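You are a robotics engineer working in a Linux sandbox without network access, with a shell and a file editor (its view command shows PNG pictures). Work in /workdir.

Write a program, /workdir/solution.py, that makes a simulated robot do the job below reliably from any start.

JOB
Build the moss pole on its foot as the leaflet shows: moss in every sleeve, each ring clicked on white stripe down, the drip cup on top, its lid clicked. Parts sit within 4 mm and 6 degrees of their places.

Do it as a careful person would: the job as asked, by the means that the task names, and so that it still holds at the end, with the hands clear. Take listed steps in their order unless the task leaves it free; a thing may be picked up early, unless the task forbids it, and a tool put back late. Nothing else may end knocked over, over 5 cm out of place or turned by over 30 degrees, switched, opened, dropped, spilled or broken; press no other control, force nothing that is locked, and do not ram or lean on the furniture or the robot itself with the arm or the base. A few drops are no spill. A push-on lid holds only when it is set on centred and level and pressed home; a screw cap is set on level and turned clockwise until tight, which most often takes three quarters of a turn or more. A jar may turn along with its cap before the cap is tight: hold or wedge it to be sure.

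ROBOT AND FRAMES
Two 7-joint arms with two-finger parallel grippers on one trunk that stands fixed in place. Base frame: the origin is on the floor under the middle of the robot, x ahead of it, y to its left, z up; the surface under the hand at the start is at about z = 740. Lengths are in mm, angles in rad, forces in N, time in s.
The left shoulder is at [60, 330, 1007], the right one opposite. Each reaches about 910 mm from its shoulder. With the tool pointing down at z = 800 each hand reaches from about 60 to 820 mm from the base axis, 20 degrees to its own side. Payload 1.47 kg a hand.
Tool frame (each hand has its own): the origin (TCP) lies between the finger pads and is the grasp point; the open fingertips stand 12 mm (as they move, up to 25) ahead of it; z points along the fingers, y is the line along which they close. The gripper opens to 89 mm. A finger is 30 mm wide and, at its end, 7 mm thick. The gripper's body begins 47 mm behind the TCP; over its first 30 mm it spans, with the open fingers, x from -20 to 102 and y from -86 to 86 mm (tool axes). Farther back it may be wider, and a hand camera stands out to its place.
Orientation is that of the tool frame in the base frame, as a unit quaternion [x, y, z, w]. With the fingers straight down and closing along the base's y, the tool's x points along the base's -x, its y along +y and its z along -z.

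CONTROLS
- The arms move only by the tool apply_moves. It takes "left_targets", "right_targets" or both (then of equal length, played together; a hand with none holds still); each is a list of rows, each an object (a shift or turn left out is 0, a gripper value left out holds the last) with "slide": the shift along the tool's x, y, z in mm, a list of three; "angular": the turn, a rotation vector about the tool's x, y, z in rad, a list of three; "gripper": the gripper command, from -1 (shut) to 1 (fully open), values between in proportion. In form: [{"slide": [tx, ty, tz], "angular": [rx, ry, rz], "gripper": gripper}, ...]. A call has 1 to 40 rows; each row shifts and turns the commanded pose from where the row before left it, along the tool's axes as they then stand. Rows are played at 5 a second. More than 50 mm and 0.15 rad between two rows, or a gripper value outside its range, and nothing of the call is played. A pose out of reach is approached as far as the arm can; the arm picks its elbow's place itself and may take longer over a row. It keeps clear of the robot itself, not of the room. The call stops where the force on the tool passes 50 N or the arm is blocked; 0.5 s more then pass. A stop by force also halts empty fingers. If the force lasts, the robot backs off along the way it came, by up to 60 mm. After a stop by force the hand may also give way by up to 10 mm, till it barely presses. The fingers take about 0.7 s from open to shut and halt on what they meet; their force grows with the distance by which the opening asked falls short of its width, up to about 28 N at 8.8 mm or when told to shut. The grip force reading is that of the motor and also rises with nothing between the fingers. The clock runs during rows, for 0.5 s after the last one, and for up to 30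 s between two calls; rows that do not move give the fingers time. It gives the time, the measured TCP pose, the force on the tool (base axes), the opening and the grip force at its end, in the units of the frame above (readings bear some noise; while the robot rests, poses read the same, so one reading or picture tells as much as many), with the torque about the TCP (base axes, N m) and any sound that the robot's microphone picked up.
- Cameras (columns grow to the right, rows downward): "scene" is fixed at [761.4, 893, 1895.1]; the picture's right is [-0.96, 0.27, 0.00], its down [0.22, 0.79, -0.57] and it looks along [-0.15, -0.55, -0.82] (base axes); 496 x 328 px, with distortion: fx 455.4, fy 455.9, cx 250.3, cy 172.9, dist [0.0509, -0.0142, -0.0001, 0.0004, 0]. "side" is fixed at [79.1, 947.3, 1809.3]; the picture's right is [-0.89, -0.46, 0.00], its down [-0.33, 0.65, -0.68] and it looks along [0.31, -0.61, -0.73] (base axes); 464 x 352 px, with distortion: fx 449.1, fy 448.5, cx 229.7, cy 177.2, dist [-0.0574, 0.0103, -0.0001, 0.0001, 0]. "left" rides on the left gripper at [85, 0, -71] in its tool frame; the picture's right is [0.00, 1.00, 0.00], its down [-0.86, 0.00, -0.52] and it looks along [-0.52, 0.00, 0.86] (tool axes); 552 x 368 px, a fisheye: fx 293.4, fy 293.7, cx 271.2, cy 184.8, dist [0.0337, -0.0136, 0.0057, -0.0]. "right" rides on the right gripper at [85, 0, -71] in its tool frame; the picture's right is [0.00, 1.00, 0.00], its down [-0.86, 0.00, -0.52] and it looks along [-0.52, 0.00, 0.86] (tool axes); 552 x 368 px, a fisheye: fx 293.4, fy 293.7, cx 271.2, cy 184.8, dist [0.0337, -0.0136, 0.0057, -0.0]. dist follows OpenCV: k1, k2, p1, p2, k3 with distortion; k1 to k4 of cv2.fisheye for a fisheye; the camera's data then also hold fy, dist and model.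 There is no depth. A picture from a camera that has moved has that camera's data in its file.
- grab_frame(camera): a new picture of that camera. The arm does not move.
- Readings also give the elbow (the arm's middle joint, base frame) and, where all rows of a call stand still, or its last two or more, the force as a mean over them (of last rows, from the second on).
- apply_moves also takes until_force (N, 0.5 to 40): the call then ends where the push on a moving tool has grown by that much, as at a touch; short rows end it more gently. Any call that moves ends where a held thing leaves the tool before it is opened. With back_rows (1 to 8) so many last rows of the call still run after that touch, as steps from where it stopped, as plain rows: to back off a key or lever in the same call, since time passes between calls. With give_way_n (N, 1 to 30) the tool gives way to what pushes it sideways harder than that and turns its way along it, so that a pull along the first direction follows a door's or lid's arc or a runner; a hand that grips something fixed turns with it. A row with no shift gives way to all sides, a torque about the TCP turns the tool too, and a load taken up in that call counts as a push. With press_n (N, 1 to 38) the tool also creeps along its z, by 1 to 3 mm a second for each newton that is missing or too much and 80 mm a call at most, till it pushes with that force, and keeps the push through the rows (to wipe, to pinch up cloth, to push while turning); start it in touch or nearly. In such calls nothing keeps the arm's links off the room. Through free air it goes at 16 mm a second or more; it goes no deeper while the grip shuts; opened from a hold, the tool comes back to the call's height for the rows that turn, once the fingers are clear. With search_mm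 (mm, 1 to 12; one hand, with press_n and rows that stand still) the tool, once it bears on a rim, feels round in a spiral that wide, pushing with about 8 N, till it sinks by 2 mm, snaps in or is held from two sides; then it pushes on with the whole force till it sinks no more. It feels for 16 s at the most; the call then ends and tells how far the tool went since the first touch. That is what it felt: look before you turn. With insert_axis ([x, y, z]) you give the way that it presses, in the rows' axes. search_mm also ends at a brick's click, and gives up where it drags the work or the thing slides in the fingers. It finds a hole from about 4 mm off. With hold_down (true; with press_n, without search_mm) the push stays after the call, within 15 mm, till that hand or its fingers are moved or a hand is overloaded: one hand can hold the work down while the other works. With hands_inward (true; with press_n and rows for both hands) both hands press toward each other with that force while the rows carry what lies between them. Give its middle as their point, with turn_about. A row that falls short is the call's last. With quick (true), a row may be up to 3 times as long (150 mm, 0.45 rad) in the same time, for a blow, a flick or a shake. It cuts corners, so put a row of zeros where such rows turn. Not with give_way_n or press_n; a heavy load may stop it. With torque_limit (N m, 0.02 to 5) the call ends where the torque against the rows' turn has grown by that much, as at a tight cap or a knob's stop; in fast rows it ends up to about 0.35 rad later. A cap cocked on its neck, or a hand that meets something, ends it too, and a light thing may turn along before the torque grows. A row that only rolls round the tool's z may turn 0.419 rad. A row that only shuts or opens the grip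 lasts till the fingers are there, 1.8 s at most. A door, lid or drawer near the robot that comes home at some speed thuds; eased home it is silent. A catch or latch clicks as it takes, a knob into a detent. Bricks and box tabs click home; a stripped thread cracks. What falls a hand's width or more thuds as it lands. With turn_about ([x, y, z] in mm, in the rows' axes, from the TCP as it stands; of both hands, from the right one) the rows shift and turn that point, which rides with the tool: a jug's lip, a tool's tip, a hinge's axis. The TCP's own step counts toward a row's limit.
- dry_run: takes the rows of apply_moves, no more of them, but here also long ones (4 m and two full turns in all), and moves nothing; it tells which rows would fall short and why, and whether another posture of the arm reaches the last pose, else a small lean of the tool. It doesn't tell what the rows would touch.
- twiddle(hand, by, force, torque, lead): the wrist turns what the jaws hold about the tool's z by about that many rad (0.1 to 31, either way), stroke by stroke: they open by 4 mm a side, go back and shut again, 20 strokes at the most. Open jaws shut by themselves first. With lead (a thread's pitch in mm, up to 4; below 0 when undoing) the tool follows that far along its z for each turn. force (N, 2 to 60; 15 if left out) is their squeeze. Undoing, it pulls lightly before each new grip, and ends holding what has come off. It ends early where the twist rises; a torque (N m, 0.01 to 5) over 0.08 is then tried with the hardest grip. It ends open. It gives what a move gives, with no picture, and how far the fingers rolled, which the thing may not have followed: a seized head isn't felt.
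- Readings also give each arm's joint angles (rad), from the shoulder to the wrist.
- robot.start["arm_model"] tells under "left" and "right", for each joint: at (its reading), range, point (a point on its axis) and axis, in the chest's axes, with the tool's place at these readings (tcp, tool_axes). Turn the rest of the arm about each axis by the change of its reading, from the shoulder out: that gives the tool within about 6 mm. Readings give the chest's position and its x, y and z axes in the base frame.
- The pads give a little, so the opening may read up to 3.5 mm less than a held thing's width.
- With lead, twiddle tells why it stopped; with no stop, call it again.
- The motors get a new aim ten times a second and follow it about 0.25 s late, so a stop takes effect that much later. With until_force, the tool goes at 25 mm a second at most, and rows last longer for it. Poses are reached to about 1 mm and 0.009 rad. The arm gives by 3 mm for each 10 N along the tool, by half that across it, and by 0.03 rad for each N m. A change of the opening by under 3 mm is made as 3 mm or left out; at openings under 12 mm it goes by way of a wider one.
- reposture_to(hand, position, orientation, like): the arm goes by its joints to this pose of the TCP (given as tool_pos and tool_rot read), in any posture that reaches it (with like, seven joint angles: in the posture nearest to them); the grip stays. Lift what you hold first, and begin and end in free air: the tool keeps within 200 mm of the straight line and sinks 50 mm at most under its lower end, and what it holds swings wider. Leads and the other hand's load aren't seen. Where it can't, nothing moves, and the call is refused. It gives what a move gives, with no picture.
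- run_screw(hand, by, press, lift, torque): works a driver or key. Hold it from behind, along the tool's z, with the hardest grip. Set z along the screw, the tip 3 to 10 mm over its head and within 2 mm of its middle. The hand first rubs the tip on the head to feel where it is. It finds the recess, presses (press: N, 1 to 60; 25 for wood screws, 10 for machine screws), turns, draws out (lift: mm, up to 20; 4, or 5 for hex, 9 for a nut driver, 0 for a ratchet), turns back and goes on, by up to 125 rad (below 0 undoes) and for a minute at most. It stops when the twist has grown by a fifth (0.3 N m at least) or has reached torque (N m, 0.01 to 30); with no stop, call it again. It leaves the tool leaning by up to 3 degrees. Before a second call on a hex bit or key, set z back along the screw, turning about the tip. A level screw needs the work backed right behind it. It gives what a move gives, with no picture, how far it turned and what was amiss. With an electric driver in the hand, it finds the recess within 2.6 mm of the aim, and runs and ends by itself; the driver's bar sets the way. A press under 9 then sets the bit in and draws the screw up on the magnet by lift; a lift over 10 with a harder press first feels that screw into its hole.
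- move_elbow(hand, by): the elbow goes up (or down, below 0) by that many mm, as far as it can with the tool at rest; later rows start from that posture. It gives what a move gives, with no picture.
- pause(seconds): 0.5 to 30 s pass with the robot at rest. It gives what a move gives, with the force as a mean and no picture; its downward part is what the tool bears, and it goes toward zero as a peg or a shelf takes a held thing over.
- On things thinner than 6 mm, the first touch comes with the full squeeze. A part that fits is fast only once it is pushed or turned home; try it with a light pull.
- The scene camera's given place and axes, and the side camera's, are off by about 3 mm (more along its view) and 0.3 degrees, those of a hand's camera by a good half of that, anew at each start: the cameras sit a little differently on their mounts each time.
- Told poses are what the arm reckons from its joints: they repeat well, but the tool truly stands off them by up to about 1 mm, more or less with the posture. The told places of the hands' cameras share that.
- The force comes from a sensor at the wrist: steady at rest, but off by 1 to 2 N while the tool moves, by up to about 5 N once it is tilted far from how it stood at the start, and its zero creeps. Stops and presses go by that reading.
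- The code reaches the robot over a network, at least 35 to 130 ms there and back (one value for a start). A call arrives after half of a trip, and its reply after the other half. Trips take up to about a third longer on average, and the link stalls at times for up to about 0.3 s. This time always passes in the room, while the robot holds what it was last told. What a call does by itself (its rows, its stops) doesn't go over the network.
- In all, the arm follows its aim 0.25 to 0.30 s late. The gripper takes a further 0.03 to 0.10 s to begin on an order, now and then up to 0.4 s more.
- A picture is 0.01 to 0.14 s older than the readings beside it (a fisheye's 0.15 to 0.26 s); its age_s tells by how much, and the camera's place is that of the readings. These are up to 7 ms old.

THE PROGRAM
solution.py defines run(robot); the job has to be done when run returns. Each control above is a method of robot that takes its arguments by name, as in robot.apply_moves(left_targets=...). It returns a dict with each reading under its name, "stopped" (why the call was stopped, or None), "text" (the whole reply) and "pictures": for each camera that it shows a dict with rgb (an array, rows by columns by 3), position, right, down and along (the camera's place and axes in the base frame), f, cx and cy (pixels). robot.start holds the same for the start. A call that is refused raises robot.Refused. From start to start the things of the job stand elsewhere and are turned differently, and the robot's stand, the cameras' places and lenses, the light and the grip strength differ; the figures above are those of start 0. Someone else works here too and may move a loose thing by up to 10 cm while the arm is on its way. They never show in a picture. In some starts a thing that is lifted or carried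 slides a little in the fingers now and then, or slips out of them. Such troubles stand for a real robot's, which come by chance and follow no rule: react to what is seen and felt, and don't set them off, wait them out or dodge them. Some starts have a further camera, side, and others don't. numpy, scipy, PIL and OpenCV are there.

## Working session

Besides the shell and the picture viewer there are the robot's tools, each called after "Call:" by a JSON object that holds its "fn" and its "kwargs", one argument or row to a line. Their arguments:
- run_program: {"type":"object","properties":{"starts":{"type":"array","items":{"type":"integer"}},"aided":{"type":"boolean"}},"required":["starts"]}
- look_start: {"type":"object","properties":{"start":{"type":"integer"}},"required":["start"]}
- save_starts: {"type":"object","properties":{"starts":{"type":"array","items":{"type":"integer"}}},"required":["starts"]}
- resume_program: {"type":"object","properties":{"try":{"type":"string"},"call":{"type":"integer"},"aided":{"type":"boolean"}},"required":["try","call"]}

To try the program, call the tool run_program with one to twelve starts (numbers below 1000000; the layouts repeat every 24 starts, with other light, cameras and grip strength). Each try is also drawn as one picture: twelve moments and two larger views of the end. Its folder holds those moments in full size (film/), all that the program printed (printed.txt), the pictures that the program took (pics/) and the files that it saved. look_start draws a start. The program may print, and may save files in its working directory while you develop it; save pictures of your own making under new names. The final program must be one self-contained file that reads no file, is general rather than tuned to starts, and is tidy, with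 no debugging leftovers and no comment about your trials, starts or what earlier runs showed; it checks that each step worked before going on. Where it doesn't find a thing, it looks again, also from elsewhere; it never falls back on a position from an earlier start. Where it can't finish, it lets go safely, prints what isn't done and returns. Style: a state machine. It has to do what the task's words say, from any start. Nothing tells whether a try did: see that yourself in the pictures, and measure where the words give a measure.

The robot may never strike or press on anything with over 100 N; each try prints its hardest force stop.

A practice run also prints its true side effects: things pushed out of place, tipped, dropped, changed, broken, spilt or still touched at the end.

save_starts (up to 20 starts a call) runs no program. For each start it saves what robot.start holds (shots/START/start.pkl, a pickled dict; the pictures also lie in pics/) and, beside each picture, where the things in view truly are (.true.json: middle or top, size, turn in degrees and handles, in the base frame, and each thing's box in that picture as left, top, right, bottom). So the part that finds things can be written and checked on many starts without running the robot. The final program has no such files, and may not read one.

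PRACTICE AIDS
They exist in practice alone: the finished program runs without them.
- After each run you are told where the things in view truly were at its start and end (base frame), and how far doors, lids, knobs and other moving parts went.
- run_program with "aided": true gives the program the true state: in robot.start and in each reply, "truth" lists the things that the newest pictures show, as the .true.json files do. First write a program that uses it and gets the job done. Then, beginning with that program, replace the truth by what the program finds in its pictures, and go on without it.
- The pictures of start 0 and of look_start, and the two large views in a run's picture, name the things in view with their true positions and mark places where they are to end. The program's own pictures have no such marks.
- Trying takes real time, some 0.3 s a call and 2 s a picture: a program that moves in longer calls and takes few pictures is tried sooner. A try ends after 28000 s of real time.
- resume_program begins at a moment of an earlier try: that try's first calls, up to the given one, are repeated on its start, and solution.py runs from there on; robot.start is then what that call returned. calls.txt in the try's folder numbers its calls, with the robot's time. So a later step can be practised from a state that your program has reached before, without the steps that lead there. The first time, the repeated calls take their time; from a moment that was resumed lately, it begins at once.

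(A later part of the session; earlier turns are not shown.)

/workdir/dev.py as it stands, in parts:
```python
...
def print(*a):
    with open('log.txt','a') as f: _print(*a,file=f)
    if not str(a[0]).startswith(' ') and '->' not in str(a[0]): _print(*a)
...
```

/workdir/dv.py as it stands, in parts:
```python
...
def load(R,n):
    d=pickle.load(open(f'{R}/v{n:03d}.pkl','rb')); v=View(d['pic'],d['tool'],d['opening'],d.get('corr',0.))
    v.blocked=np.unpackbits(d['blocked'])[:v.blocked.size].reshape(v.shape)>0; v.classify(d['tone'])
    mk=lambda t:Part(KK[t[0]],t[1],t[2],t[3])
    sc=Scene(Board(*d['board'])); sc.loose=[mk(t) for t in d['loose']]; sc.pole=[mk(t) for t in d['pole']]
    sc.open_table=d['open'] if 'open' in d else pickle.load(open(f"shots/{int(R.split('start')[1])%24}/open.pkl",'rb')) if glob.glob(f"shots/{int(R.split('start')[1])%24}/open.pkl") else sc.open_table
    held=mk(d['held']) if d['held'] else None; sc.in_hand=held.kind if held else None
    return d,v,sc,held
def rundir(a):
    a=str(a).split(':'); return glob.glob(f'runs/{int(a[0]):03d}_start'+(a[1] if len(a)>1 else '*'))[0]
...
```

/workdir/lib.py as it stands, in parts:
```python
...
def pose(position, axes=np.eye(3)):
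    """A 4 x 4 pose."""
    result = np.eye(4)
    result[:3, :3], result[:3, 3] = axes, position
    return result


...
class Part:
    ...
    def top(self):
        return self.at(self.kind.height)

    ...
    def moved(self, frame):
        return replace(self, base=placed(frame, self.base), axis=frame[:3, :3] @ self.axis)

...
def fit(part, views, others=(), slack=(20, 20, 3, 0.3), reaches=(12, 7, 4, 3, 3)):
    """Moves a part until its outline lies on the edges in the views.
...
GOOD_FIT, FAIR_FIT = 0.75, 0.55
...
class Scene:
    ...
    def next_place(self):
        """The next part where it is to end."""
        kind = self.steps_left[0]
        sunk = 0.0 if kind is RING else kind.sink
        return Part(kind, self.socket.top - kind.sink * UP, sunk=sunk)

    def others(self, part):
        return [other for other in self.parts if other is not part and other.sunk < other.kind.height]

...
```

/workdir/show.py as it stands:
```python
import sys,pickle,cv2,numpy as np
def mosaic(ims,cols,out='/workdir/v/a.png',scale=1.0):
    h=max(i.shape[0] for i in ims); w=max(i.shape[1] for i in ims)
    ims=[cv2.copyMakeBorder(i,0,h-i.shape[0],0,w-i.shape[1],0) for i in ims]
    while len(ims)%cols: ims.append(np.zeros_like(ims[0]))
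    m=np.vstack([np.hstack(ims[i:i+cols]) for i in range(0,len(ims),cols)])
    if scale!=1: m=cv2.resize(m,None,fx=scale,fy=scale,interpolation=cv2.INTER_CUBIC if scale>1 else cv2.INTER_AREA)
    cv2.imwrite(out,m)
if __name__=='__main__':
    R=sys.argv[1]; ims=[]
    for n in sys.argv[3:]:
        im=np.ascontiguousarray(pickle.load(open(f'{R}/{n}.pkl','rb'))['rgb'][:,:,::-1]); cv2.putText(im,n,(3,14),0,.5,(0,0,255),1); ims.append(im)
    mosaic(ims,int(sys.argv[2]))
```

```bash
cd /workdir && cat src/g_build* dev.py dv.py tv.py
```

```text
# --------------------------------------------------------------------------------------------
# The job
# --------------------------------------------------------------------------------------------

TOUCH_FORCE = 5.0
CLICK_FORCE = 25.0
PRESS_FORCES = (30.0, 38.0)
MOST_SETBACKS = 14  # for one step of the leaflet
VIEWPOINTS = ((380, 200), (330, 460), (500, 330), (300, 280), (480, 90), (480, 500))


class State(Enum):
    SURVEY = auto()
    CHOOSE = auto()
    APPROACH = auto()
    GRASP = auto()
    CARRY = auto()
    AIM = auto()
    SEAT = auto()
    CHECK = auto()
    PRESS = auto()
    SET_DOWN = auto()
    RECOVER = auto()
    FINISH = auto()
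    GIVE_UP = auto()


class Builder:
    """The state machine. Each state has a method of its name that returns the next state."""

    def __init__(self, robot):
        self.hands = [Hand(robot, name) for name in HANDS]
        self.scene = Scene(Board(np.array([450.0, -40.0]), np.eye(2)))
        self.planner = Planner(self.scene, self.hands)
        self.first_views = [(hand, View(robot.start["pictures"][hand.name], hand.tool, hand.opening))
                            for hand in self.hands]
        for hand, view in self.first_views:
            self.block_robot(hand, view)
        self.tones = {hand: np.array([0.3, -0.35, -0.7]) for hand in self.hands}
        self.plan = self.hand = self.rim = self.seat_pose = self.seated = None
        self.setbacks = self.presses = self.unfound = 0
        self.trouble, self.doubts = "", []

    def run(self):
        state = State.SURVEY
        while state is not None:
            state = getattr(self, state.name.lower())()

    def setback(self, trouble, state):
        """Notes what went wrong and goes back to a state, unless that has happened too often."""
        print(f"Step {len(self.scene.pole)}: {trouble}.")
        self.trouble, self.setbacks = trouble, self.setbacks + 1
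        if self.hand:
            self.planner.mishaps.append((self.hand, self.hand.tool))
        return state if self.setbacks <= MOST_SETBACKS else State.GIVE_UP

    # Looking and moving

    def block_robot(self, hand, view):
        other = self.planner.other(hand)
        centres, radii = arm_balls(other.arm, other.joints[None], other.opening, other.held)
        view.block_balls(centres[0], radii + 12)

    def classify(self, hand, view):
        held = [hand.held.moved(hand.tool)] if hand.held else []
        tone = view.board_tone(self.scene.board, self.scene.parts + held)
        if tone is not None:
            self.tones[hand] = tone
        view.classify(self.tones[hand])

    def look(self, hand):
        view = hand.look()
        self.block_robot(hand, view)
        view.block_solid(self.scene.leaflet_distance)
        self.classify(hand, view)
        return view

    def find_table(self, taken):
        """Finds the board and the open table round it in the views that the hands have taken."""
        scene, views = self.scene, [view for _, view in taken]
        for _ in range(2):
            for hand, view in taken:
                self.classify(hand, view)
            scene.board = find_board(views) or scene.board
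        scene.open_table = find_open_table(views, scene.board)
        for view in views:
            view.block_solid(scene.leaflet_distance)

    def go(self, hand, posture):
        """Takes a hand to a posture by a clear way; tells whether it got there."""
        for _ in range(3):
            if np.abs(hand.joints - posture).max() < 0.05:
                return True
            start = hand.joints
            for way in islice(self.planner.ways(hand, posture), 8):
                if all(hand.reposture(waypoint) and not hand.lost_load for waypoint in way):
                    return True
                if hand.lost_load:
                    return False
                if np.abs(hand.joints - start).max() > 0.05:
                    break
            else:
                return False
        return False

    def park(self, hand):
        parked = self.planner.parked[hand]
        return self.go(hand, parked) or (hand.rise(60) and self.go(hand, parked))

    def go_to_stop(self, stops):
        """Takes the working hand to the best of the stops that it can get to."""
        hand = self.hand
        if stops is not None:
            costs = stops.costs + carry_time(hand.joints, stops.postures)
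            for index in np.argsort(costs)[:min(np.isfinite(costs).sum(), 6)]:
                if self.go(hand, stops.postures[index]):
                    return stops.tools[index]
                if hand.lost_load:
                    break
        return None

    def measure_load(self, view):
        """Finds how the held part sits in the fingers, and hides it in the view."""
        hand, slack = self.hand, (4, 4, 4, 0.08)
        part, quality = fit(hand.held.moved(hand.tool), [view], slack=slack)
        if quality < 0.8:
            pad = fingertip(hand.opening) * UP
            for down, aside, tilt in product((0, -6, 6, 13), (-7, 0, 7), (-0.22, 0, 0.22)):
                swing = turn([0, 1, 0], tilt)
                guess = hand.held.moved(pose(pad - swing @ pad + [aside, 0, down], swing))
                other, other_quality = fit(guess.moved(hand.tool), [view], slack=(8, 8, 8, 0.15))
                if other_quality > quality + 0.15:
                    part, quality = other, other_quality
        if quality > 0.45:
            held = part.moved(np.linalg.inv(hand.tool))
            hand.held = held.centred(held.middle, unit(held.axis * [1, 0, 1]))
        view.blocked |= view.parts_mask([hand.held.moved(hand.tool)], grow=3)

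    def measure_rim(self, view):
        """Where this view shows the middle of the rim that takes the next part; None if it does not."""
        socket, best = self.scene.socket, (None, 0.45)
        for shift in ((0, 0), (6, 0), (-6, 0), (0, 6), (0, -6)):
            guess = socket.moved(pose([*shift, 0]))
            found = fit(guess, [view], self.scene.others(socket), slack=(8, 8, 2, 0.02))
            best = max(best, found, key=lambda result: result[1])
            if best[1] > GOOD_FIT:
                break
        if best[0] is None:
            return None
        height, sight = socket.top[2] + self.hand.calibrate(view, best[0], socket), best[0].top - view.eye
        return view.eye + sight * (height - view.eye[2]) / sight[2]

    def let_go(self):
        self.hand.grip(finger_opening(self.hand.held_width))
        self.hand.held = self.scene.in_hand = None

    def put_down(self, tool):
        """Lowers the held part to that pose of the tool, or until it touches, and lets go."""
        hand = self.hand
        hand.slide((shifted(tool, 60 * UP), 10), (shifted(tool, 8 * UP), 5), (shifted(tool, -8 * UP), 2),
                   until_force=TOUCH_FORCE)
        self.scene.loose.append(self.scene.rested(hand.held.moved(hand.tool)))
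        self.let_go()
        hand.rise(self.planner.hover_heights(hand.aim))
        hand.grip(FULL_OPENING)

    def downward(self):
        return (-UP @ self.hand.tool[:3, :3]).tolist()

    # The states

    def survey(self):
        """Looks over the table from one viewpoint after another until everything is found."""
        scene, taken, self.first_views = self.scene, self.first_views, []
        for count, (x, y) in enumerate(VIEWPOINTS, 1):
            for hand in sorted(self.hands, key=lambda h: h.arm.outward * h.tool[1, 3]):
                if self.go(hand, self.planner.viewpoint(hand, x, y, 1130 if len(scene.pole) < 8 else 1170)):
                    taken.append((hand, self.look(hand)))
            views = [view for _, view in taken]
            if count == 1:
                continue
            if not scene.pole:
                self.find_table(taken)
            if scene.find_foot(views):
                scene.loose = []
                scene.find_missing(views, margin=170.0 if count == 2 else 400.0)
                if scene.unfound == 0:
                    break
        self.unfound = scene.unfound
        if not scene.pole:
            return self.setback("the foot is not to be seen", State.GIVE_UP)
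        if self.hand and self.hand.held:
            return State.CARRY
        if not any(part.kind is scene.steps_left[0] for part in scene.loose):
            return self.setback(f"no {scene.steps_left[0].name} is to be seen", State.GIVE_UP)
        return State.CHOOSE

    def choose(self):
        """Picks a hand, a part and a grasp, and takes the hand over that part."""
        if not self.scene.steps_left:
            return State.FINISH
        if self.scene.unfound > self.unfound:
            return State.SURVEY
        self.unfound = self.scene.unfound
        for plan in self.planner.choices():
            if self.park(self.planner.other(plan.hand)) and self.go(plan.hand, plan.posture):
                self.plan, self.hand = plan, plan.hand
                return State.APPROACH
        return self.setback(f"there is no clear way to a {self.scene.steps_left[0].name}", State.SURVEY)

    def approach(self):
        """Looks at the part from close by and brings the open fingers down round it."""
        hand, plan = self.hand, self.plan
        self.scene.update(self.look(hand), wanted=self.scene.nearest(plan.part))
        part = self.scene.nearest(plan.part)
        if part is None or np.linalg.norm(part.middle - plan.part.middle) > 20:
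            return self.setback(f"the {plan.part.kind.name} is not where it was seen", State.CHOOSE)
        grasp, opening = plan.grasp_of(part), finger_opening(plan.width)
        if (angle_between(part.axis, plan.part.axis) > 0.15
                or not self.planner.can_slide(hand, grasp, opening, [part])):
            return self.setback(f"the {part.kind.name} needs another grasp", State.CHOOSE)
        self.plan = replace(plan, part=part, grasp=grasp)
        above = shifted(grasp, (hand.aim[2, 3] - grasp[2, 3]) * UP)
        if not hand.slide((above, 10), (grasp, 10), opening=opening, until_force=TOUCH_FORCE):
            hand.slide((above, 20), opening=opening)
            hand.grip(FULL_OPENING)
            return self.setback("the fingers met something on their way down", State.APPROACH)
        return State.GRASP

    def grasp(self):
        """Closes the fingers if the part is still between them, and lifts it."""
        hand, part = self.hand, self.plan.part
        hover = self.planner.hover_heights(self.plan.grasp)
        view, rest = self.look(hand), self.scene.rested(part)
        seen, quality = fit(part, [view], self.scene.others(part), slack=(8, 8, 4, 0.12))
        if quality > 0.4 and seen.is_near(part, aside=7, above=8, turned=0.15):
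            hand.grip(0)
            if abs(hand.opening - self.plan.width) < 4.5:
                if rest.lean < 0.02:
                    seen = seen.moved(pose(-hand.calibrate(view, seen, rest) * UP))
                held = seen.moved(np.linalg.inv(hand.tool))
                hand.held = held.centred(held.middle * [1, 0, 1], unit(held.axis * [1, 0, 1]))
                hand.held_width, hand.snapped = hand.opening, False
                self.scene.loose.remove(part)
                self.scene.in_hand = part.kind
                hand.rise(CLEAR_HEIGHT - part.lowest)
                return State.RECOVER if hand.lost_load else State.SET_DOWN if self.plan.relay else State.CARRY
            hand.grip(finger_opening(self.plan.width))
        elif quality > GOOD_FIT:
            self.scene.loose[self.scene.loose.index(part)] = self.scene.rested(seen)
        hand.rise(hover)
        hand.grip(FULL_OPENING)
        return self.setback(f"the {part.kind.name} is not between the fingers", State.APPROACH)

    def carry(self):
        """Takes the held part to where it and the pole's top are both in view."""
        hand = self.hand
        if hand.fits_on_pole and self.park(self.planner.other(hand)):
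            if self.go_to_stop(self.planner.pole_stops(hand, hand.held)) is not None:
                return State.AIM
        if hand.lost_load:
            return State.RECOVER
        return self.setback(f"the {hand.held.kind.name} cannot go on the pole as it is held", State.SET_DOWN)

    def aim(self):
        """Measures the held part and the pole in one picture, and lines the one up over the other."""
        hand, scene = self.hand, self.scene
        view, expected = self.look(hand), scene.socket
        if hand.lost_load:
            return State.RECOVER
        self.measure_load(view)
        scene.update(view)
        self.rim = self.measure_rim(view)
        if self.rim is None:
            return self.setback("the pole's top is not to be seen", State.SURVEY)
        scene.move_pole((self.rim - scene.socket.top) * [1, 1, 0])
        held = hand.held.moved(hand.tool)
        if np.linalg.norm(scene.socket.top - expected.top) > 15 or held.lean > 0.12 or not hand.fits_on_pole:
            return self.setback("the part or the pole has shifted", State.CARRY)
        axes = turn_onto(held.axis, UP) @ hand.tool[:3, :3]
        self.seat_pose = pose(self.rim - held.kind.sink * UP - axes @ hand.held.base, axes)
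        hand.slide((shifted(self.seat_pose, (held.kind.sink + LOOK_GAP - 5) * UP), 15))
        return State.RECOVER if hand.lost_load else State.SEAT

    def seat(self):
        """Lowers the part into the pole, feels for the opening if need be, and pushes it home."""
        hand, kind = self.hand, self.hand.held.kind

        def height():
            return hand.tool[2, 3] - self.seat_pose[2, 3] - kind.drop

        def lower(start, *stages, force=TOUCH_FORCE):
            legs = [(shifted(start, (left - height()) * UP), step) for left, step in stages]
            return hand.slide(*legs, until_force=force)

        hand.rest()
        amiss = (self.rim - hand.held.moved(hand.tool).base) * [1, 1, 0]
        rim, end = kind.sink - kind.drop, 0.0 if kind.drop else -9.0
        stages = (height() - 3, 5), (rim + 4, 5), (max(rim - 6, 0), 2), (end, 3)
        free = lower(shifted(hand.aim, amiss), *stages)
        if not free and not hand.lost_load and rim + 6 > height() > 4:
            hand.play([{}] * 3, press_n=9, search_mm=4, insert_axis=self.downward())
            hand.aim = hand.tool
            if 4 < height() < rim - 2:
                free = lower(hand.aim, (end, 3), force=2 * TOUCH_FORCE)
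        if hand.lost_load:
            return State.RECOVER
        if height() > 4 or (free and not kind.drop):
            hand.rise(rim + LOOK_GAP - height())
            return self.setback(f"the {kind.name} did not find its seat", State.CARRY)
        if kind.clicks and not hand.snapped:
            touching = hand.aim
            lower(touching, (height() - 18, 1.5), force=CLICK_FORCE)
            hand.slide((shifted(touching, (hand.tool[2, 3] - touching[2, 3]) * UP), 10))
        self.let_go()
        return State.CHECK

    def check(self):
        """Draws the hand back and looks whether the part sits on the pole."""
        hand, place = self.hand, self.scene.next_place()
        for _ in range(2):
            hand.rise(max(place.top[2] + 50 - hand.aim[2, 3], 30))
            hand.grip(FULL_OPENING)
            view = self.look(hand)
            self.seated = self.scene.find_seated(view)
            if self.seated:
                break
        else:
            return self.setback(f"the {place.kind.name} is not seen in its place", State.SURVEY)
        if place.kind.clicks and not hand.snapped:
            if self.presses < len(PRESS_FORCES):
                return State.PRESS
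            self.doubts.append(f"the {place.kind.name} of step {len(self.scene.pole)} was not heard to click")
        self.scene.pole.append(place)
        self.scene.update(view)
        self.planner.mishaps.clear()
        self.setbacks = self.presses = 0
        return State.CHOOSE

    def press(self):
        """Pushes a ring home on its shelf, or the lid on its knob, with the shut fingers."""
        hand, place = self.hand, self.scene.next_place()
        height = place.at(RING_SHELF[1])[2] if place.kind is RING else place.top[2]
        axes = hand.tool[:3, :3]
        touching = pose(np.append(self.seated.top[:2], height + 3) - fingertip(0) * axes[:, 2], axes)
        above = shifted(touching, (place.top[2] + 12 - height) * UP)
        hand.grip(0)
        hand.slide((above, 10), (shifted(touching, 4 * UP), 3), (shifted(touching, -26 * UP), 1.5),
                   until_force=PRESS_FORCES[self.presses])
        hand.slide((above, 10))
        self.presses += 1
        return State.CHECK

    def set_down(self):
        """Stands the held part on a free spot of the board, to take it anew."""
        hand = self.hand
        tool = self.go_to_stop(self.planner.spot_stops(hand, hand.held, hand.held_width))
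        if hand.lost_load:
            return State.RECOVER
        if tool is None:
            return self.setback(f"there is no room to put the {hand.held.kind.name} down", State.GIVE_UP)
        planned, view = hand.held.moved(tool), self.look(hand)
        self.measure_load(view)
        self.scene.update(view)
        axes = turn_onto(tool[:3, :3] @ hand.held.axis, planned.axis) @ tool[:3, :3]
        tool = pose(planned.middle - axes @ hand.held.middle, axes)
        if (min(part.distance(planned.middle) for part in self.scene.parts) < planned.kind.radius + 15
                or not self.planner.can_slide(hand, tool, hand.opening, [])):
            return self.setback("the spot is not free", State.SET_DOWN)
        self.put_down(tool)
        self.scene.update(self.look(hand))
        self.setbacks += 1
        return State.CHOOSE if self.setbacks <= MOST_SETBACKS else State.GIVE_UP

    def recover(self):
        """Opens the empty hand and looks for the part that has left it, on the pole if it was over that."""
        hand, part = self.hand, self.hand.held.moved(self.hand.tool)
        over_pole = (np.hypot(*(part.base - self.scene.socket.top)[:2]) < 90
                     and part.kind is self.scene.steps_left[0])
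        self.let_go()
        hand.rise(max(CLEAR_HEIGHT + 60 - hand.aim[2, 3], 20))
        hand.grip(FULL_OPENING)
        return self.setback(f"the {part.kind.name} has slipped out of the fingers",
                            State.CHECK if over_pole else State.SURVEY)

    def finish(self):
        for hand in self.hands:
            self.park(hand)
        print("Not sure: " + "; ".join(self.doubts) + "." if self.doubts else "The moss pole is built.")

    def give_up(self):
        """Puts back what is held, takes the hands away and tells what is left to do."""
        if self.hand and self.hand.held:
            self.go(self.hand, self.plan.posture)
            self.put_down(shifted(self.hand.aim, (self.plan.grasp[2, 3] - self.hand.aim[2, 3]) * UP))
        for hand in self.hands:
            self.park(hand)
        left = ", ".join(kind.name for kind in self.scene.steps_left)
        print(f"Not done, because {self.trouble}. Still to go on the pole: {left}.")


def run(robot):
    Builder(robot).run()


# ---- practice logging (not part of the final program) ----
import pickle as _pk, time as _tm, traceback as _tb
_print=print
def print(*a):
    with open('log.txt','a') as f: _print(*a,file=f)
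    if not str(a[0]).startswith(' ') and '->' not in str(a[0]): _print(*a)
_L={'n':0,'clock':0,'truth':None,'force':None}
def _f(v,d=1): return np.round(np.asarray(v,float),d).tolist()
def _p(p): return None if p is None else f"{p.kind.name}{_f(p.middle)}/{np.degrees(p.lean):.0f}"
_read=Hand.read
def _rd(self,reply):
    _read(self,reply); _L['clock']=reply.get('clock',0); _L['force']=reply.get(self.name+'_ft_force')
    ex=[l for l in reply.get('text','').split('\n') if l.startswith('heard') or 'since the first touch' in l]
    if self.stopped or ex: print(f"      !{_L['clock']} {self.name} at {_f(self.tool[:3,3])} F{_L['force']} w{self.opening}",str(self.stopped).split(':')[-1].split(';')[0][:60],ex)
Hand.read=_rd
class _R:
    def __init__(s,r): s.r=r
    def __getattr__(s,n): return getattr(s.r,n)
    def reposture_to(s,**k):
        try: return s.r.reposture_to(**k)
        except s.r.Refused as e: print('      refused',str(e)[:200]); raise
def run(robot):
    try: Builder(_R(robot)).run()
    except Exception: print(_tb.format_exc())
_sl=Hand.slide
def _sli(self,*legs,**k):
    r=_sl(self,*legs,**k)
    if r and k.get('until_force',0)>20: print(f"      push end {_f(self.tool[:3,3])} F{_L['force']}")
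    return r
Hand.slide=_sli
_rep=Hand.reposture
def _rp(self,q):
    ok=_rep(self,q)
    if not ok or np.abs(self.joints-q).max()>.12: print('      reposture',self.name,ok,_f(self.arm.tools(q[None])[0,:3,3],0),_f(q,2),_f(self.joints-q,2))
    return ok
Hand.reposture=_rp
def _hl(self):
    self.rest(); r=self.robot.grab_frame(camera=self.name); _L['pic']=dict(r['pictures'][self.name]); _L['truth']=r.get('truth')
    return View(_L['pic'],self.tool,self.opening,self.correction)
Hand.look=_hl
_look=Builder.look
def _lk(self,hand):
    v=_look(self,hand); _L['n']+=1; sc=self.scene; o=self.planner.other(hand)
    pp=lambda p:(p.kind.name,p.base,p.axis,p.sunk)
    _pk.dump(dict(pic=_L['pic'],corr=v.correction,truth=_L['truth'],hand=hand.name,tool=hand.tool,opening=hand.opening,blocked=np.packbits(v.blocked),tone=self.tones[hand],joints=hand.joints,other=o.joints,
        held=pp(hand.held) if hand.held else None,loose=[pp(p) for p in sc.loose],pole=[pp(p) for p in sc.pole],board=(sc.board.middle,sc.board.axes),state=_L['state'],open=sc.open_table.astype(np.float16)),open(f"v{_L['n']:03d}.pkl",'wb'))
    return v
Builder.look=_lk
_fit=fit
def fit(*a,**k):
    r=_fit(*a,**k); _L['fits'].append(r); return r
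_L['fits']=[]
def _wrap(name):
    f=getattr(Builder,name)
    def g(self):
        _L['state']=name; t=_tm.process_time(); _L['fits']=[]; r=f(self); h=self.hand; sc=self.scene; x=''
        if name=='survey': x=f"board{_f(sc.board.middle)} "+' '.join(_p(p) for p in sc.parts)
        if name=='choose' and r is State.APPROACH: p=self.plan; x=f"{h.name} {_p(p.part)} relay={p.relay} cost{p.cost:.1f} z{_f(p.grasp[:3,2],2)} q{_f(p.posture,1)}"
        if name=='approach': x=_p(self.plan.part)
        if name in('grasp','check') and _L['fits']: x=f"{_p(_L['fits'][0][0])} q{_L['fits'][0][1]:.2f}"
        if name in('grasp','aim','seat') and h.held: x+=f" held{_f(h.held.base)} tilt{np.degrees(h.held.axis[0]):.1f} w{h.opening} c{h.correction:.1f}"
        if name=='aim' and _L['fits']: x+=f" qh{_L['fits'][0][1]:.2f} n{len(_L['fits'])} rim{_f(self.rim) if self.rim is not None else None} qs{_L['fits'][-1][1]:.2f} seat{_f(self.seat_pose[:3,3]) if self.seat_pose is not None else None}"
        if name=='seat': x+=f" at{_f(h.tool[:3,3])} snapped={h.snapped}"
        print(f"{_L['clock']:6.1f} v{_L['n']} {name}->{r.name if r else None} cpu{_tm.process_time()-t:.1f} {x}")
        return r
    setattr(Builder,name,g)
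for _s in State: _wrap(_s.name.lower())
from tv import *
import sys
KK={k.name:k for k in (FOOT,SLEEVE,MOSS,RING,CUP,LID)}
def load(R,n):
    d=pickle.load(open(f'{R}/v{n:03d}.pkl','rb')); v=View(d['pic'],d['tool'],d['opening'],d.get('corr',0.))
    v.blocked=np.unpackbits(d['blocked'])[:v.blocked.size].reshape(v.shape)>0; v.classify(d['tone'])
    mk=lambda t:Part(KK[t[0]],t[1],t[2],t[3])
    sc=Scene(Board(*d['board'])); sc.loose=[mk(t) for t in d['loose']]; sc.pole=[mk(t) for t in d['pole']]
    sc.open_table=d['open'] if 'open' in d else pickle.load(open(f"shots/{int(R.split('start')[1])%24}/open.pkl",'rb')) if glob.glob(f"shots/{int(R.split('start')[1])%24}/open.pkl") else sc.open_table
    held=mk(d['held']) if d['held'] else None; sc.in_hand=held.kind if held else None
    return d,v,sc,held
def rundir(a):
    a=str(a).split(':'); return glob.glob(f'runs/{int(a[0]):03d}_start'+(a[1] if len(a)>1 else '*'))[0]
if __name__=='__main__':
    R=rundir(sys.argv[1]); ims=[]; mode=sys.argv[2]
    for n in map(int,sys.argv[3:]):
        d,v,sc,held=load(R,n); P=[p for p in sc.parts if p.sunk<p.kind.height]+([held.moved(d['tool'])] if held else [])
        if 'o' in mode or 'r' in mode:
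            im=draw(v,P if 'o' in mode else [],sc=1,others=P); cv2.putText(im,f"{n} {d['state']}",(3,14),0,.5,(0,0,255),1); ims.append(im)
        if 'm' in mode: ims.append(marks(v))
    mosaic(ims,3 if len(ims)>4 and len(ims)%3==0 or len(ims)==3 or len(ims)==5 else 2 if len(ims)>1 else 1)
from lib import *
import pickle,json,glob,time
from show import mosaic
KN={'sleeve':SLEEVE,'core':MOSS,'ring':RING,'cup':CUP,'lid':LID,'foot':FOOT}
def rgbof(v): return np.clip(v.light**(1/2.4)*1.055-0.055,0,1)
def toolof(d,h): return pose(d[h+'_tool_pos'],Rotation.from_quat(d[h+'_tool_rot']).as_matrix())
def mkview(p,d,h): return View(p,toolof(d,h),d[h+'_grip_width'])
def tboard(T):
    b=[t for t in T if 'board' in t['name']][0]; a=np.radians(b['yaw']+90)
    return Board(np.array(b['centre'][:2]),turn(UP,a)[:2,:2])
def tparts(T):
    out=[]
    for t in T:
        k=KN.get(t['name'].split()[-1])
        if k:
            c=np.array(t['centre']); 
            if t['tilt']==0: c[2]=t['foot_top_z'][0]+k.height/2
            p=Part(k,c-UP*k.height/2); p.tilt=t['tilt']; out.append(p)
    return out
def starttruth(s):
    T={}
    for f in glob.glob(f'shots/{s}/pics/*.true.json'):
        for t in json.load(open(f))['things']: T[(t['name'],tuple(t['centre']))]=t
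    return list(T.values())
def draw(view,parts,sc=2,edges=True,others=()):
    im=cv2.resize((rgbof(view)[:,:,::-1]*255).astype(np.uint8),None,fx=sc,fy=sc,interpolation=cv2.INTER_CUBIC)
    for p,(pts,px,n,hint) in ((p,e) for p in parts for e in view.outline(p,view.hidden(p,others))):
        o,c=view.find_edges(hint,px,n,3)
        for a,b,oo,cc in zip(px,n,o,c):
            good=cc>least_contrast(p.kind) and abs(oo)<1.5
            cv2.circle(im,tuple(np.round(((a+.5)*sc-.5)*16).astype(int)),16,(0,255,255) if good else (0,0,255),-1,cv2.LINE_AA,4)
    return im
def marks(view):
    im=(rgbof(view)[:,:,::-1]*110).astype(np.uint8).copy()
    im[view.pale]=(170,210,230)
    for k,c in {CUP:(255,0,255),FOOT:(150,150,150),SLEEVE:(0,0,200),MOSS:(0,200,200),RING:(0,200,0),LID:(255,0,0)}.items(): im[view.marks[k]]=c
    im[view.blocked]//=3
    return im
```

```bash
cd /workdir && cat runs/022_start42/log.txt | cut -c1-260 | head -60; python dv.py 22:42 o 6 7 8 11 12 13
```

```text
  21.7 v4 survey->CHOOSE cpu4.6 board[476.0, -108.0] sleeve[476.2, 193.0, 791.5]/0 sleeve[549.2, -30.3, 791.5]/0 sleeve[353.6, 299.2, 791.5]/0 moss[337.1, 217.5, 788.5]/0 moss[584.3, 263.8, 788.5]/0 moss[609.7, 179.0, 788.5]/0 ring[552.1, -355.5, 763.5]/0 ring
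  33.6 v4 choose->APPROACH cpu4.0 left sleeve[549.2, -30.3, 791.5]/0 relay=False cost6.0 z[0.0, 0.0, -1.0] q[0.1, 0.7, 0.7, 1.5, -0.5, 1.1, 1.7]
  38.0 v5 approach->GRASP cpu0.1 sleeve[546.6, -32.9, 791.5]/0
  42.5 v6 grasp->CARRY cpu0.1 sleeve[546.1, -33.3, 789.8]/0 q0.94 held[-0.3, -0.0, 77.5] tilt0.1 w47.9 c-1.7
  43.8 v6 carry->AIM cpu0.1 
  46.3 v7 aim->SEAT cpu0.1  held[-1.2, -0.2, 78.4] tilt0.3 w47.5 c-1.7 qh0.86 n2 rim[511.4, -178.4, 777.0] qs1.00 seat[512.3, -178.4, 839.4]
      !50.5 left at [511.5, -178.8, 850.0] F[-1.9, 0.5, 1.2] w47.5  the force on the tool changed by as much as was asked []
      !68.7 left at [515.3, -175.5, 839.2] F[-9.4, -0.8, 10.3] w47.2 None ['the left tool went since the first touch: [3.9, 3.7, 1.0]']
  70.1 v7 seat->CHECK cpu0.0  at[515.3, -175.4, 839.4] snapped=False
  73.4 v8 check->CHOOSE cpu0.1 sleeve[515.0, -175.4, 804.9]/1 q0.88
  78.4 v8 choose->APPROACH cpu3.1 left moss[609.7, 179.0, 788.5]/0 relay=False cost9.7 z[0.0, 0.0, -1.0] q[-0.4, 0.5, 0.8, 1.7, -0.4, 1.1, 0.8]
  82.8 v9 approach->GRASP cpu0.1 moss[608.3, 178.9, 788.5]/0
  87.7 v10 grasp->CARRY cpu0.1 moss[607.8, 178.7, 788.4]/1 q0.90 held[-0.7, 0.0, 80.4] tilt0.5 w40.3 c-1.7
  89.3 v10 carry->AIM cpu0.1 
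  92.0 v11 aim->SEAT cpu0.1  held[-1.2, -0.9, 80.8] tilt0.5 w40.3 c-1.7 qh0.92 n6 rim[517.9, -172.5, 846.0] qs0.32 seat[517.6, -173.4, 844.8]
 100.3 v11 seat->CHECK cpu0.0  at[516.1, -175.3, 874.1] snapped=False
Step 2: the moss is not seen in its place.
 106.4 v13 check->SURVEY cpu0.1 
 195.9 v24 survey->CHOOSE cpu20.2 board[476.0, -108.0] sleeve[476.7, 192.5, 791.5]/0 sleeve[353.7, 298.8, 791.5]/0 moss[337.3, 216.8, 788.5]/0 moss[585.1, 263.2, 788.5]/0 ring[551.8, -355.6, 763.5]/0 ring[348.1, -472.1, 763.5]/0 ring[354.8, -100.7, 763.5]/0 li
 209.4 v24 choose->APPROACH cpu2.5 right moss[337.3, 216.8, 788.5]/0 relay=False cost11.6 z[0.0, 0.0, -1.0] q[1.6, 0.7, -0.7, 1.5, 0.5, 1.2, 2.4]
 214.0 v25 approach->GRASP cpu0.3 moss[334.9, 218.4, 788.5]/0
 218.5 v26 grasp->CARRY cpu0.1 moss[334.6, 218.2, 787.1]/1 q0.87 held[-0.4, 0.0, 80.5] tilt1.2 w39.9 c-1.4
 220.7 v26 carry->AIM cpu0.1 
 224.3 v27 aim->SEAT cpu0.3  held[-0.7, 1.4, 80.1] tilt1.8 w39.9 c-0.4 qh0.98 n2 rim[504.6, -181.4, 847.0] qs0.93 seat[506.9, -181.1, 845.1]
      !228.0 right at [508.0, -181.1, 926.2] F[-0.2, 0.0, -0.2] w39.9  the force on the tool changed by as much as was asked []
      !245.4 right at [508.8, -183.8, 923.9] F[0.9, 1.4, 6.9] w39.9 None ['the right tool went since the first touch: [-0.1, -3.2, -0.1]']
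      !246.7 right at [509.9, -182.8, 923.9] F[-0.1, 0.4, 2.2] w39.9  the force on the tool changed by as much as was asked []
Step 2: the moss did not find its seat.
 247.7 v27 seat->CARRY cpu0.0  held[-0.7, 1.4, 80.1] tilt1.8 w39.9 c-0.4 at[510.4, -183.6, 951.3] snapped=False
 249.4 v27 carry->AIM cpu0.1 
 252.2 v28 aim->SEAT cpu0.3  held[-4.5, 1.4, 81.0] tilt4.9 w39.9 c-0.4 qh0.96 n6 rim[511.0, -177.6, 846.0] qs0.67 seat[511.7, -174.9, 845.1]
      !256.1 right at [511.5, -174.2, 923.3] F[-0.4, 0.2, 1.3] w39.9  the force on the tool changed by as much as was asked []
      !273.3 right at [512.3, -173.4, 922.5] F[-0.8, -0.5, 6.3] w39.9 None ['the right tool went since the first touch: [0.1, 0.5, -0.3]']
      !274.6 right at [513.0, -173.3, 922.8] F[-0.2, 0.3, 1.8] w39.9  the force on the tool changed by as much as was asked []
Step 2: the moss did not find its seat.
 275.6 v28 seat->CARRY cpu0.0  held[-4.5, 1.4, 81.0] tilt4.9 w39.9 c-0.4 at[511.3, -174.1, 950.9] snapped=False
 277.3 v28 carry->AIM cpu0.1 
 280.1 v29 aim->SEAT cpu0.3  held[-5.5, 1.2, 80.8] tilt6.0 w39.9 c-0.7 qh0.96 n2 rim[512.2, -178.4, 845.7] qs0.80 seat[510.3, -175.8, 844.7]
      !283.9 right at [510.1, -175.3, 923.0] F[-0.5, 0.1, 0.3] w39.9  the force on the tool changed by as much as was asked []
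      !301.1 right at [510.1, -175.5, 922.1] F[-0.4, 0.1, 8.0] w39.9 None ['the right tool went since the first touch: [-0.4, -0.3, -0.5]']
      !302.5 right at [511.5, -174.8, 922.5] F[-0.4, 0.1, 2.1] w39.9  the force on the tool changed by as much as was asked []
Step 2: the moss did not find its seat.
 303.5 v29 seat->CARRY cpu0.0  held[-5.5, 1.2, 80.8] tilt6.0 w39.9 c-0.7 at[512.0, -175.1, 950.7] snapped=False
 306.4 v29 carry->AIM cpu0.4 
 309.1 v30 aim->SEAT cpu0.2  held[-7.3, 1.5, 79.8] tilt8.0 w39.6 c-0.9 qh0.96 n2 rim[513.0, -179.3, 845.7] qs0.81 seat[508.8, -178.8, 843.8]
      !313.0 right at [508.9, -178.7, 922.5] F[-0.4, -0.2, 0.2] w39.6  the force on the tool changed by as much as was asked []
      !330.2 right at [508.7, -177.8, 921.8] F[0.4, -0.6, 6.7] w39.6 None ['the right tool went since the first touch: [-0.7, 0.5, -0.5]']
      !331.5 right at [510.6, -177.3, 922.1] F[-0.2, -0.3, 1.9] w39.6  the force on the tool changed by as much as was asked []
Step 2: the moss did not find its seat.
 332.5 v30 seat->CARRY cpu0.0  held[-7.3, 1.5, 79.8] tilt8.0 w39.6 c-0.9 at[510.0, -177.6, 949.9] snapped=False
 334.3 v30 carry->AIM cpu0.1 
 337.2 v31 aim->SEAT cpu0.2  held[-10.4, 1.5, 79.0] tilt10.7 w39.6 c-1.0 qh0.98 n2 rim[514.2, -177.9, 846.0] qs0.77 seat[510.5, -181.2, 843.5]
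      !341.2 right at [511.5, -181.9, 922.0] F[-0.4, -0.1, 0.3] w39.6  the force on the tool changed by as much as was asked []
      !358.4 right at [511.4, -181.4, 921.5] F[-1.3, 0.0, 7.2] w39.6 None ['the right tool went since the first touch: [-0.2, 0.3, -0.5]']
      !359.7 right at [513.4, -179.8, 921.4] F[-0.6, 0.1, 1.8] w39.6  the force on the tool changed by as much as was asked []
Step 2: the moss did not find its seat.
 360.7 v31 seat->CARRY cpu0.0  held[-10.4, 1.5, 79.0] tilt10.7 w39.6 c-1.0 at[512.9, -180.4, 949.9] snapped=False
 362.4 v31 carry->AIM cpu0.1 
Step 2: the part or the pole has shifted.
 363.5 v32 aim->CARRY cpu0.2  held[-12.9, 1.9, 77.8] tilt13.0 w39.6 c-1.0 qh0.96 n2 rim[515.0, -177.1, 846.0] qs0.88 seat[510.5, -181.2, 843.5]
```

View /workdir/v/a.png

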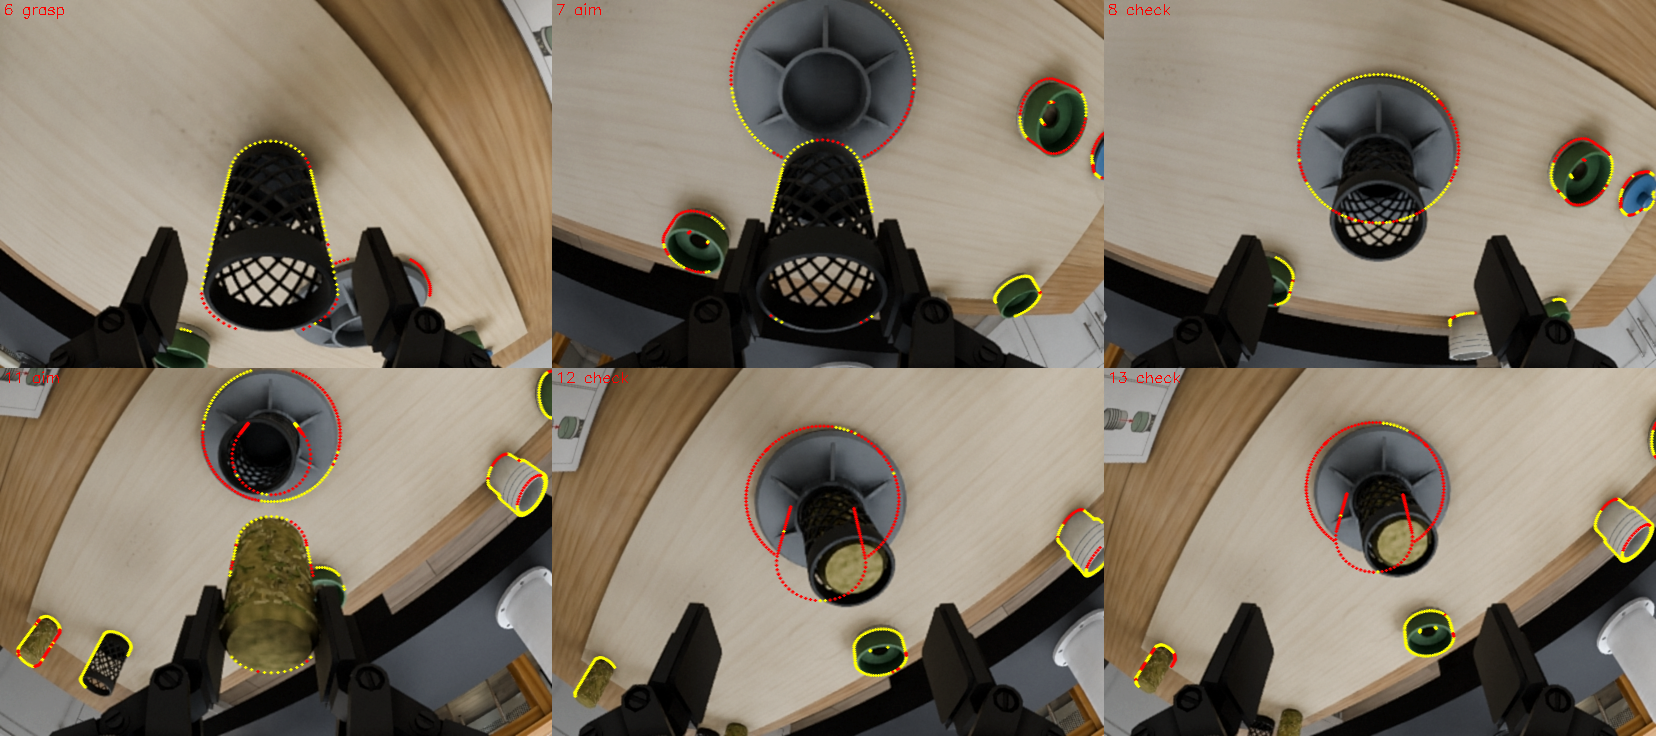

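```bash
cd /workdir && cat > /tmp/q.py <<'E'
from dv import *
R=rundir('22:42')
for n in (7,8,9,10,11,12,13,14,24,27,28,29):
    d=pickle.load(open(f'{R}/v{n:03d}.pkl','rb'))
    T=d['truth']
    if isinstance(T,dict): T=[t for v in T.values() for t in (v['things'] if isinstance(v,dict) else v)]
    print(n,d['state'],[(t['name'],t['centre'],t['tilt'],t.get('foot_top_z')) for t in T if np.hypot(t['centre'][0]-513,t['centre'][1]+178)<30])
E
cp /tmp/q.py t_q.py; python t_q.py; sed -n 1,40p runs/022_start42/calls.txt | cut -c1-200
```

```text
7 aim [('cast pole foot', [513.0, -178.0, 763.0], 0, [749.0, 777.0])]
8 check [('cast pole foot', [512.0, -177.0, 763.0], 0, [749.0, 777.0]), ('black mesh sleeve', [516.0, -176.0, 806.0], 6, [760.0, 851.0])]
9 approach [('cast pole foot', [512.0, -177.0, 763.0], 0, [749.0, 777.0]), ('black mesh sleeve', [516.0, -176.0, 806.0], 6, [760.0, 851.0])]
10 grasp [('cast pole foot', [512.0, -177.0, 763.0], 0, [749.0, 777.0]), ('black mesh sleeve', [516.0, -176.0, 806.0], 6, [760.0, 851.0])]
11 aim [('cast pole foot', [512.0, -177.0, 763.0], 0, [749.0, 777.0]), ('black mesh sleeve', [516.0, -176.0, 806.0], 6, [760.0, 851.0])]
12 check [('cast pole foot', [513.0, -177.0, 763.0], 0, [749.0, 777.0]), ('black mesh sleeve', [509.0, -180.0, 806.0], 8, [759.0, 853.0]), ('pressed moss core', [509.0, -182.0, 806.0], 8, [764.0, 848.0])]
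13 check [('cast pole foot', [513.0, -177.0, 763.0], 0, [749.0, 777.0]), ('black mesh sleeve', [509.0, -180.0, 806.0], 8, [759.0, 853.0]), ('pressed moss core', [509.0, -182.0, 806.0], 8, [764.0, 848.0])]
14 survey [('cast pole foot', [513.0, -177.0, 763.0], 0, [749.0, 777.0]), ('black mesh sleeve', [509.0, -180.0, 806.0], 8, [759.0, 853.0]), ('pressed moss core', [509.0, -182.0, 806.0], 8, [764.0, 848.0])]
24 survey [('cast pole foot', [513.0, -177.0, 763.0], 0, [749.0, 777.0]), ('black mesh sleeve', [509.0, -180.0, 806.0], 8, [759.0, 853.0]), ('pressed moss core', [509.0, -182.0, 806.0], 8, [764.0, 848.0])]
27 aim [('cast pole foot', [513.0, -177.0, 763.0], 0, [749.0, 777.0]), ('black mesh sleeve', [509.0, -180.0, 806.0], 7, [760.0, 853.0]), ('pressed moss core', [509.0, -181.0, 806.0], 7, [764.0, 848.0])]
28 aim [('cast pole foot', [512.0, -177.0, 763.0], 0, [749.0, 777.0]), ('black mesh sleeve', [513.0, -177.0, 803.0], 0, [761.0, 846.0]), ('pressed moss core', [514.0, -178.0, 803.0], 0, [764.0, 843.0])]
29 aim [('cast pole foot', [513.0, -177.0, 763.0], 0, [749.0, 777.0]), ('black mesh sleeve', [513.0, -177.0, 803.0], 0, [761.0, 846.0]), ('pressed moss core', [514.0, -177.0, 803.0], 0, [764.0, 843.0])]
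1 1.5 s reposture_to
2 2.5 s pause
3 2.6 s grab_frame
4 4.3 s reposture_to
5 5.4 s pause
6 5.4 s grab_frame
7 12.5 s reposture_to
8 13.6 s pause
9 13.6 s grab_frame
10 20.6 s reposture_to
11 21.7 s pause
12 21.8 s grab_frame
13 31.4 s reposture_to
14 33.6 s reposture_to
15 34.6 s pause
16 34.7 s grab_frame
17 38.0 s apply_moves
18 39.0 s pause
19 39.1 s grab_frame
20 40.9 s apply_moves
21 42.5 s apply_moves
22 43.8 s reposture_to
23 44.9 s pause
24 44.9 s grab_frame
25 46.3 s apply_moves
26 47.4 s pause
27 50.5 s apply_moves
28 68.7 s apply_moves
29 70.1 s apply_moves
30 71.3 s apply_moves
31 72.3 s apply_moves
32 73.4 s pause
33 73.4 s grab_frame
34 78.4 s reposture_to
35 79.4 s pause
36 79.5 s grab_frame
37 82.8 s apply_moves
38 83.8 s pause
39 83.9 s grab_frame
40 86.1 s apply_moves
```

```bash
cd /workdir && for f in runs/0{1[5-9],2[0-2]}_start*/log.txt; do case $f in *022_start42*) continue;; esac; grep -H -B2 -A2 "since the first touch" $f | cut -c1-230 | sed 's/runs\///; s/\/log.txt//'; done | head -80; cat t_margin.py
```

```text
020_start31- 336.5 v39 aim->SEAT cpu0.1  held[-1.2, 0.5, 28.4] tilt10.1 w55.1 qh0.97 n2 rim[434.8, -52.7, 1019.6] qs1.00 seat[431.3, -54.3, 1037.8]
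020_start31-      !340.9 left at [432.4, -54.6, 1041.8] F[0.1, 0.1, 1.4] w55.1  the force on the tool changed by as much as was asked []
020_start31:      !358.2 left at [432.9, -54.2, 1041.3] F[0.2, -0.6, 7.4] w55.1 None ['the left tool went since the first touch: [0.4, 0.4, -0.1]']
020_start31-      !361.5 left at [434.4, -55.8, 1032.4] F[-0.5, 1.1, 23.5] w55.1 None ['heard: snap']
020_start31-      push end [434.4, -55.8, 1032.4] F[-0.5, 1.1, 23.5]
from dv import *
import re,collections
runs=[r for a in sys.argv[1:] for r in sorted(glob.glob(f'runs/{int(a):03d}_*'))]
M=collections.defaultdict(list)
for R in runs:
    kind=None
    for l in open(R+'/log.txt'):
        m=re.match(r'\s*[\d.]+ v(\d+) (\w+)->(\w+) cpu\S+ (.*)',l)
        if not m: continue
        n,a,b,x=int(m[1]),m[2],m[3],m[4]; tag=f"{R[5:8]}:{R.split('start')[1]}:{n}"
        if a=='choose' and b=='APPROACH': kind=re.match(r'\w+ ([a-z]+)',x)[1]
        if a=='grasp' and b in('CARRY','SET_DOWN'): M['grasp '+kind].append((float(re.search(r' q([\d.]+)',x)[1]),tag))
        if a=='aim' and b=='SEAT':
            M['held '+kind].append((float(re.search(r'qh([\d.]+)',x)[1]),tag)); M['socket for '+kind].append((float(re.search(r'qs([\d.]+)',x)[1]),tag))
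        if a=='check' and b=='CHOOSE':
            if kind!='moss': M['check '+kind].append((float(re.search(r' q([\d.]+)',x)[1]),tag))
            else:
                d,v,sc,held=load(R,n); sh,su=v.agreement(replace(sc.next_place(),sunk=MOSS.height-4),sc.loose)
                M['moss share'].append((round(float(sh),2),tag)); M['moss support'].append((round(float(su),2),tag))
for k in sorted(M): s=sorted(M[k]); print(k,len(s),'median',s[len(s)//2][0],'lowest',s[:3])
```

```bash
cd /workdir && cat > t_lean.py <<'E'
from dv import *
import re,collections
runs=[r for a in sys.argv[1:] for r in sorted(glob.glob(f'runs/{int(a):03d}_*'))]
M=collections.defaultdict(list)
def locate(part,view,others,spread=6):
    best=(part,0.)
    for shift in ((0,0),(spread,0),(-spread,0),(0,spread),(0,-spread)):
        found=fit(part.moved(pose([*shift,0])),[view],others,slack=(8,8,1,0.1))
        best=max(best,found,key=lambda r:r[1])
        if best[1]>GOOD_FIT: break
    return best
for R in runs:
    kind=None
    for l in open(R+'/log.txt'):
        m=re.match(r'\s*[\d.]+ v(\d+) (\w+)->(\w+) cpu\S+ (.*)',l)
        if not m: continue
        n,a,b,x=int(m[1]),m[2],m[3],m[4]; tag=f"{R[5:8]}:{R.split('start')[1]}:{n}"
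        if a=='choose' and b=='APPROACH': kind=re.match(r'\w+ ([a-z]+)',x)[1]
        if a=='check' and kind in('sleeve','moss'):
            d,v,sc,held=load(R,n)
            sl=sc.next_place() if kind=='sleeve' else sc.socket
            seen,q=locate(sl,v,sc.others(sl),8)
            sight=seen.top-v.eye; top=v.eye+sight*(sl.top[2]-v.eye[2])/sight[2]
            M[kind].append((round(float(np.linalg.norm(top-sl.top)),1),round(float(np.linalg.norm((seen.top-sl.top)[:2])),1),round(np.degrees(seen.lean),1),round(q,2),tag))
for k in M:
    s=sorted(M[k]); print(k,len(s),'median',np.median([a[:4] for a in s],axis=0),'max',np.max([a[:4] for a in s if ':42:' not in a[4]],axis=0),'min q',min(a[3] for a in s)); [print('  ',a) for a in s[-6:]]
E
OMP_NUM_THREADS=1 python t_lean.py 21 22
```

```text
sleeve 46 median [0.7  0.6  1.15 0.83] max [2.4  1.7  5.5  0.95] min q 0.63
   (1.3, 0.8, np.float64(0.7), 0.87, '022:39:32')
   (1.3, 0.9, np.float64(1.1), 0.83, '022:39:8')
   (1.4, 1.0, np.float64(4.4), 0.79, '022:47:32')
   (1.8, 1.7, np.float64(0.8), 0.81, '021:32:8')
   (2.4, 1.3, np.float64(1.2), 0.74, '021:35:32')
   (4.7, 5.2, np.float64(2.0), 0.82, '022:42:8')
moss 46 median [0.6   0.55  1.7   0.835] max [1.6  1.7  6.5  0.93] min q 0.59
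   (1.0, 1.1, np.float64(4.0), 0.93, '021:33:24')
   (1.2, 1.0, np.float64(1.4), 0.82, '021:34:13')
   (1.2, 1.1, np.float64(0.5), 0.8, '022:43:12')
   (1.4, 1.4, np.float64(2.5), 0.89, '022:41:43')
   (1.6, 1.7, np.float64(2.4), 0.9, '022:44:37')
   (17.6, 17.5, np.float64(7.3), 0.91, '022:42:13')
```

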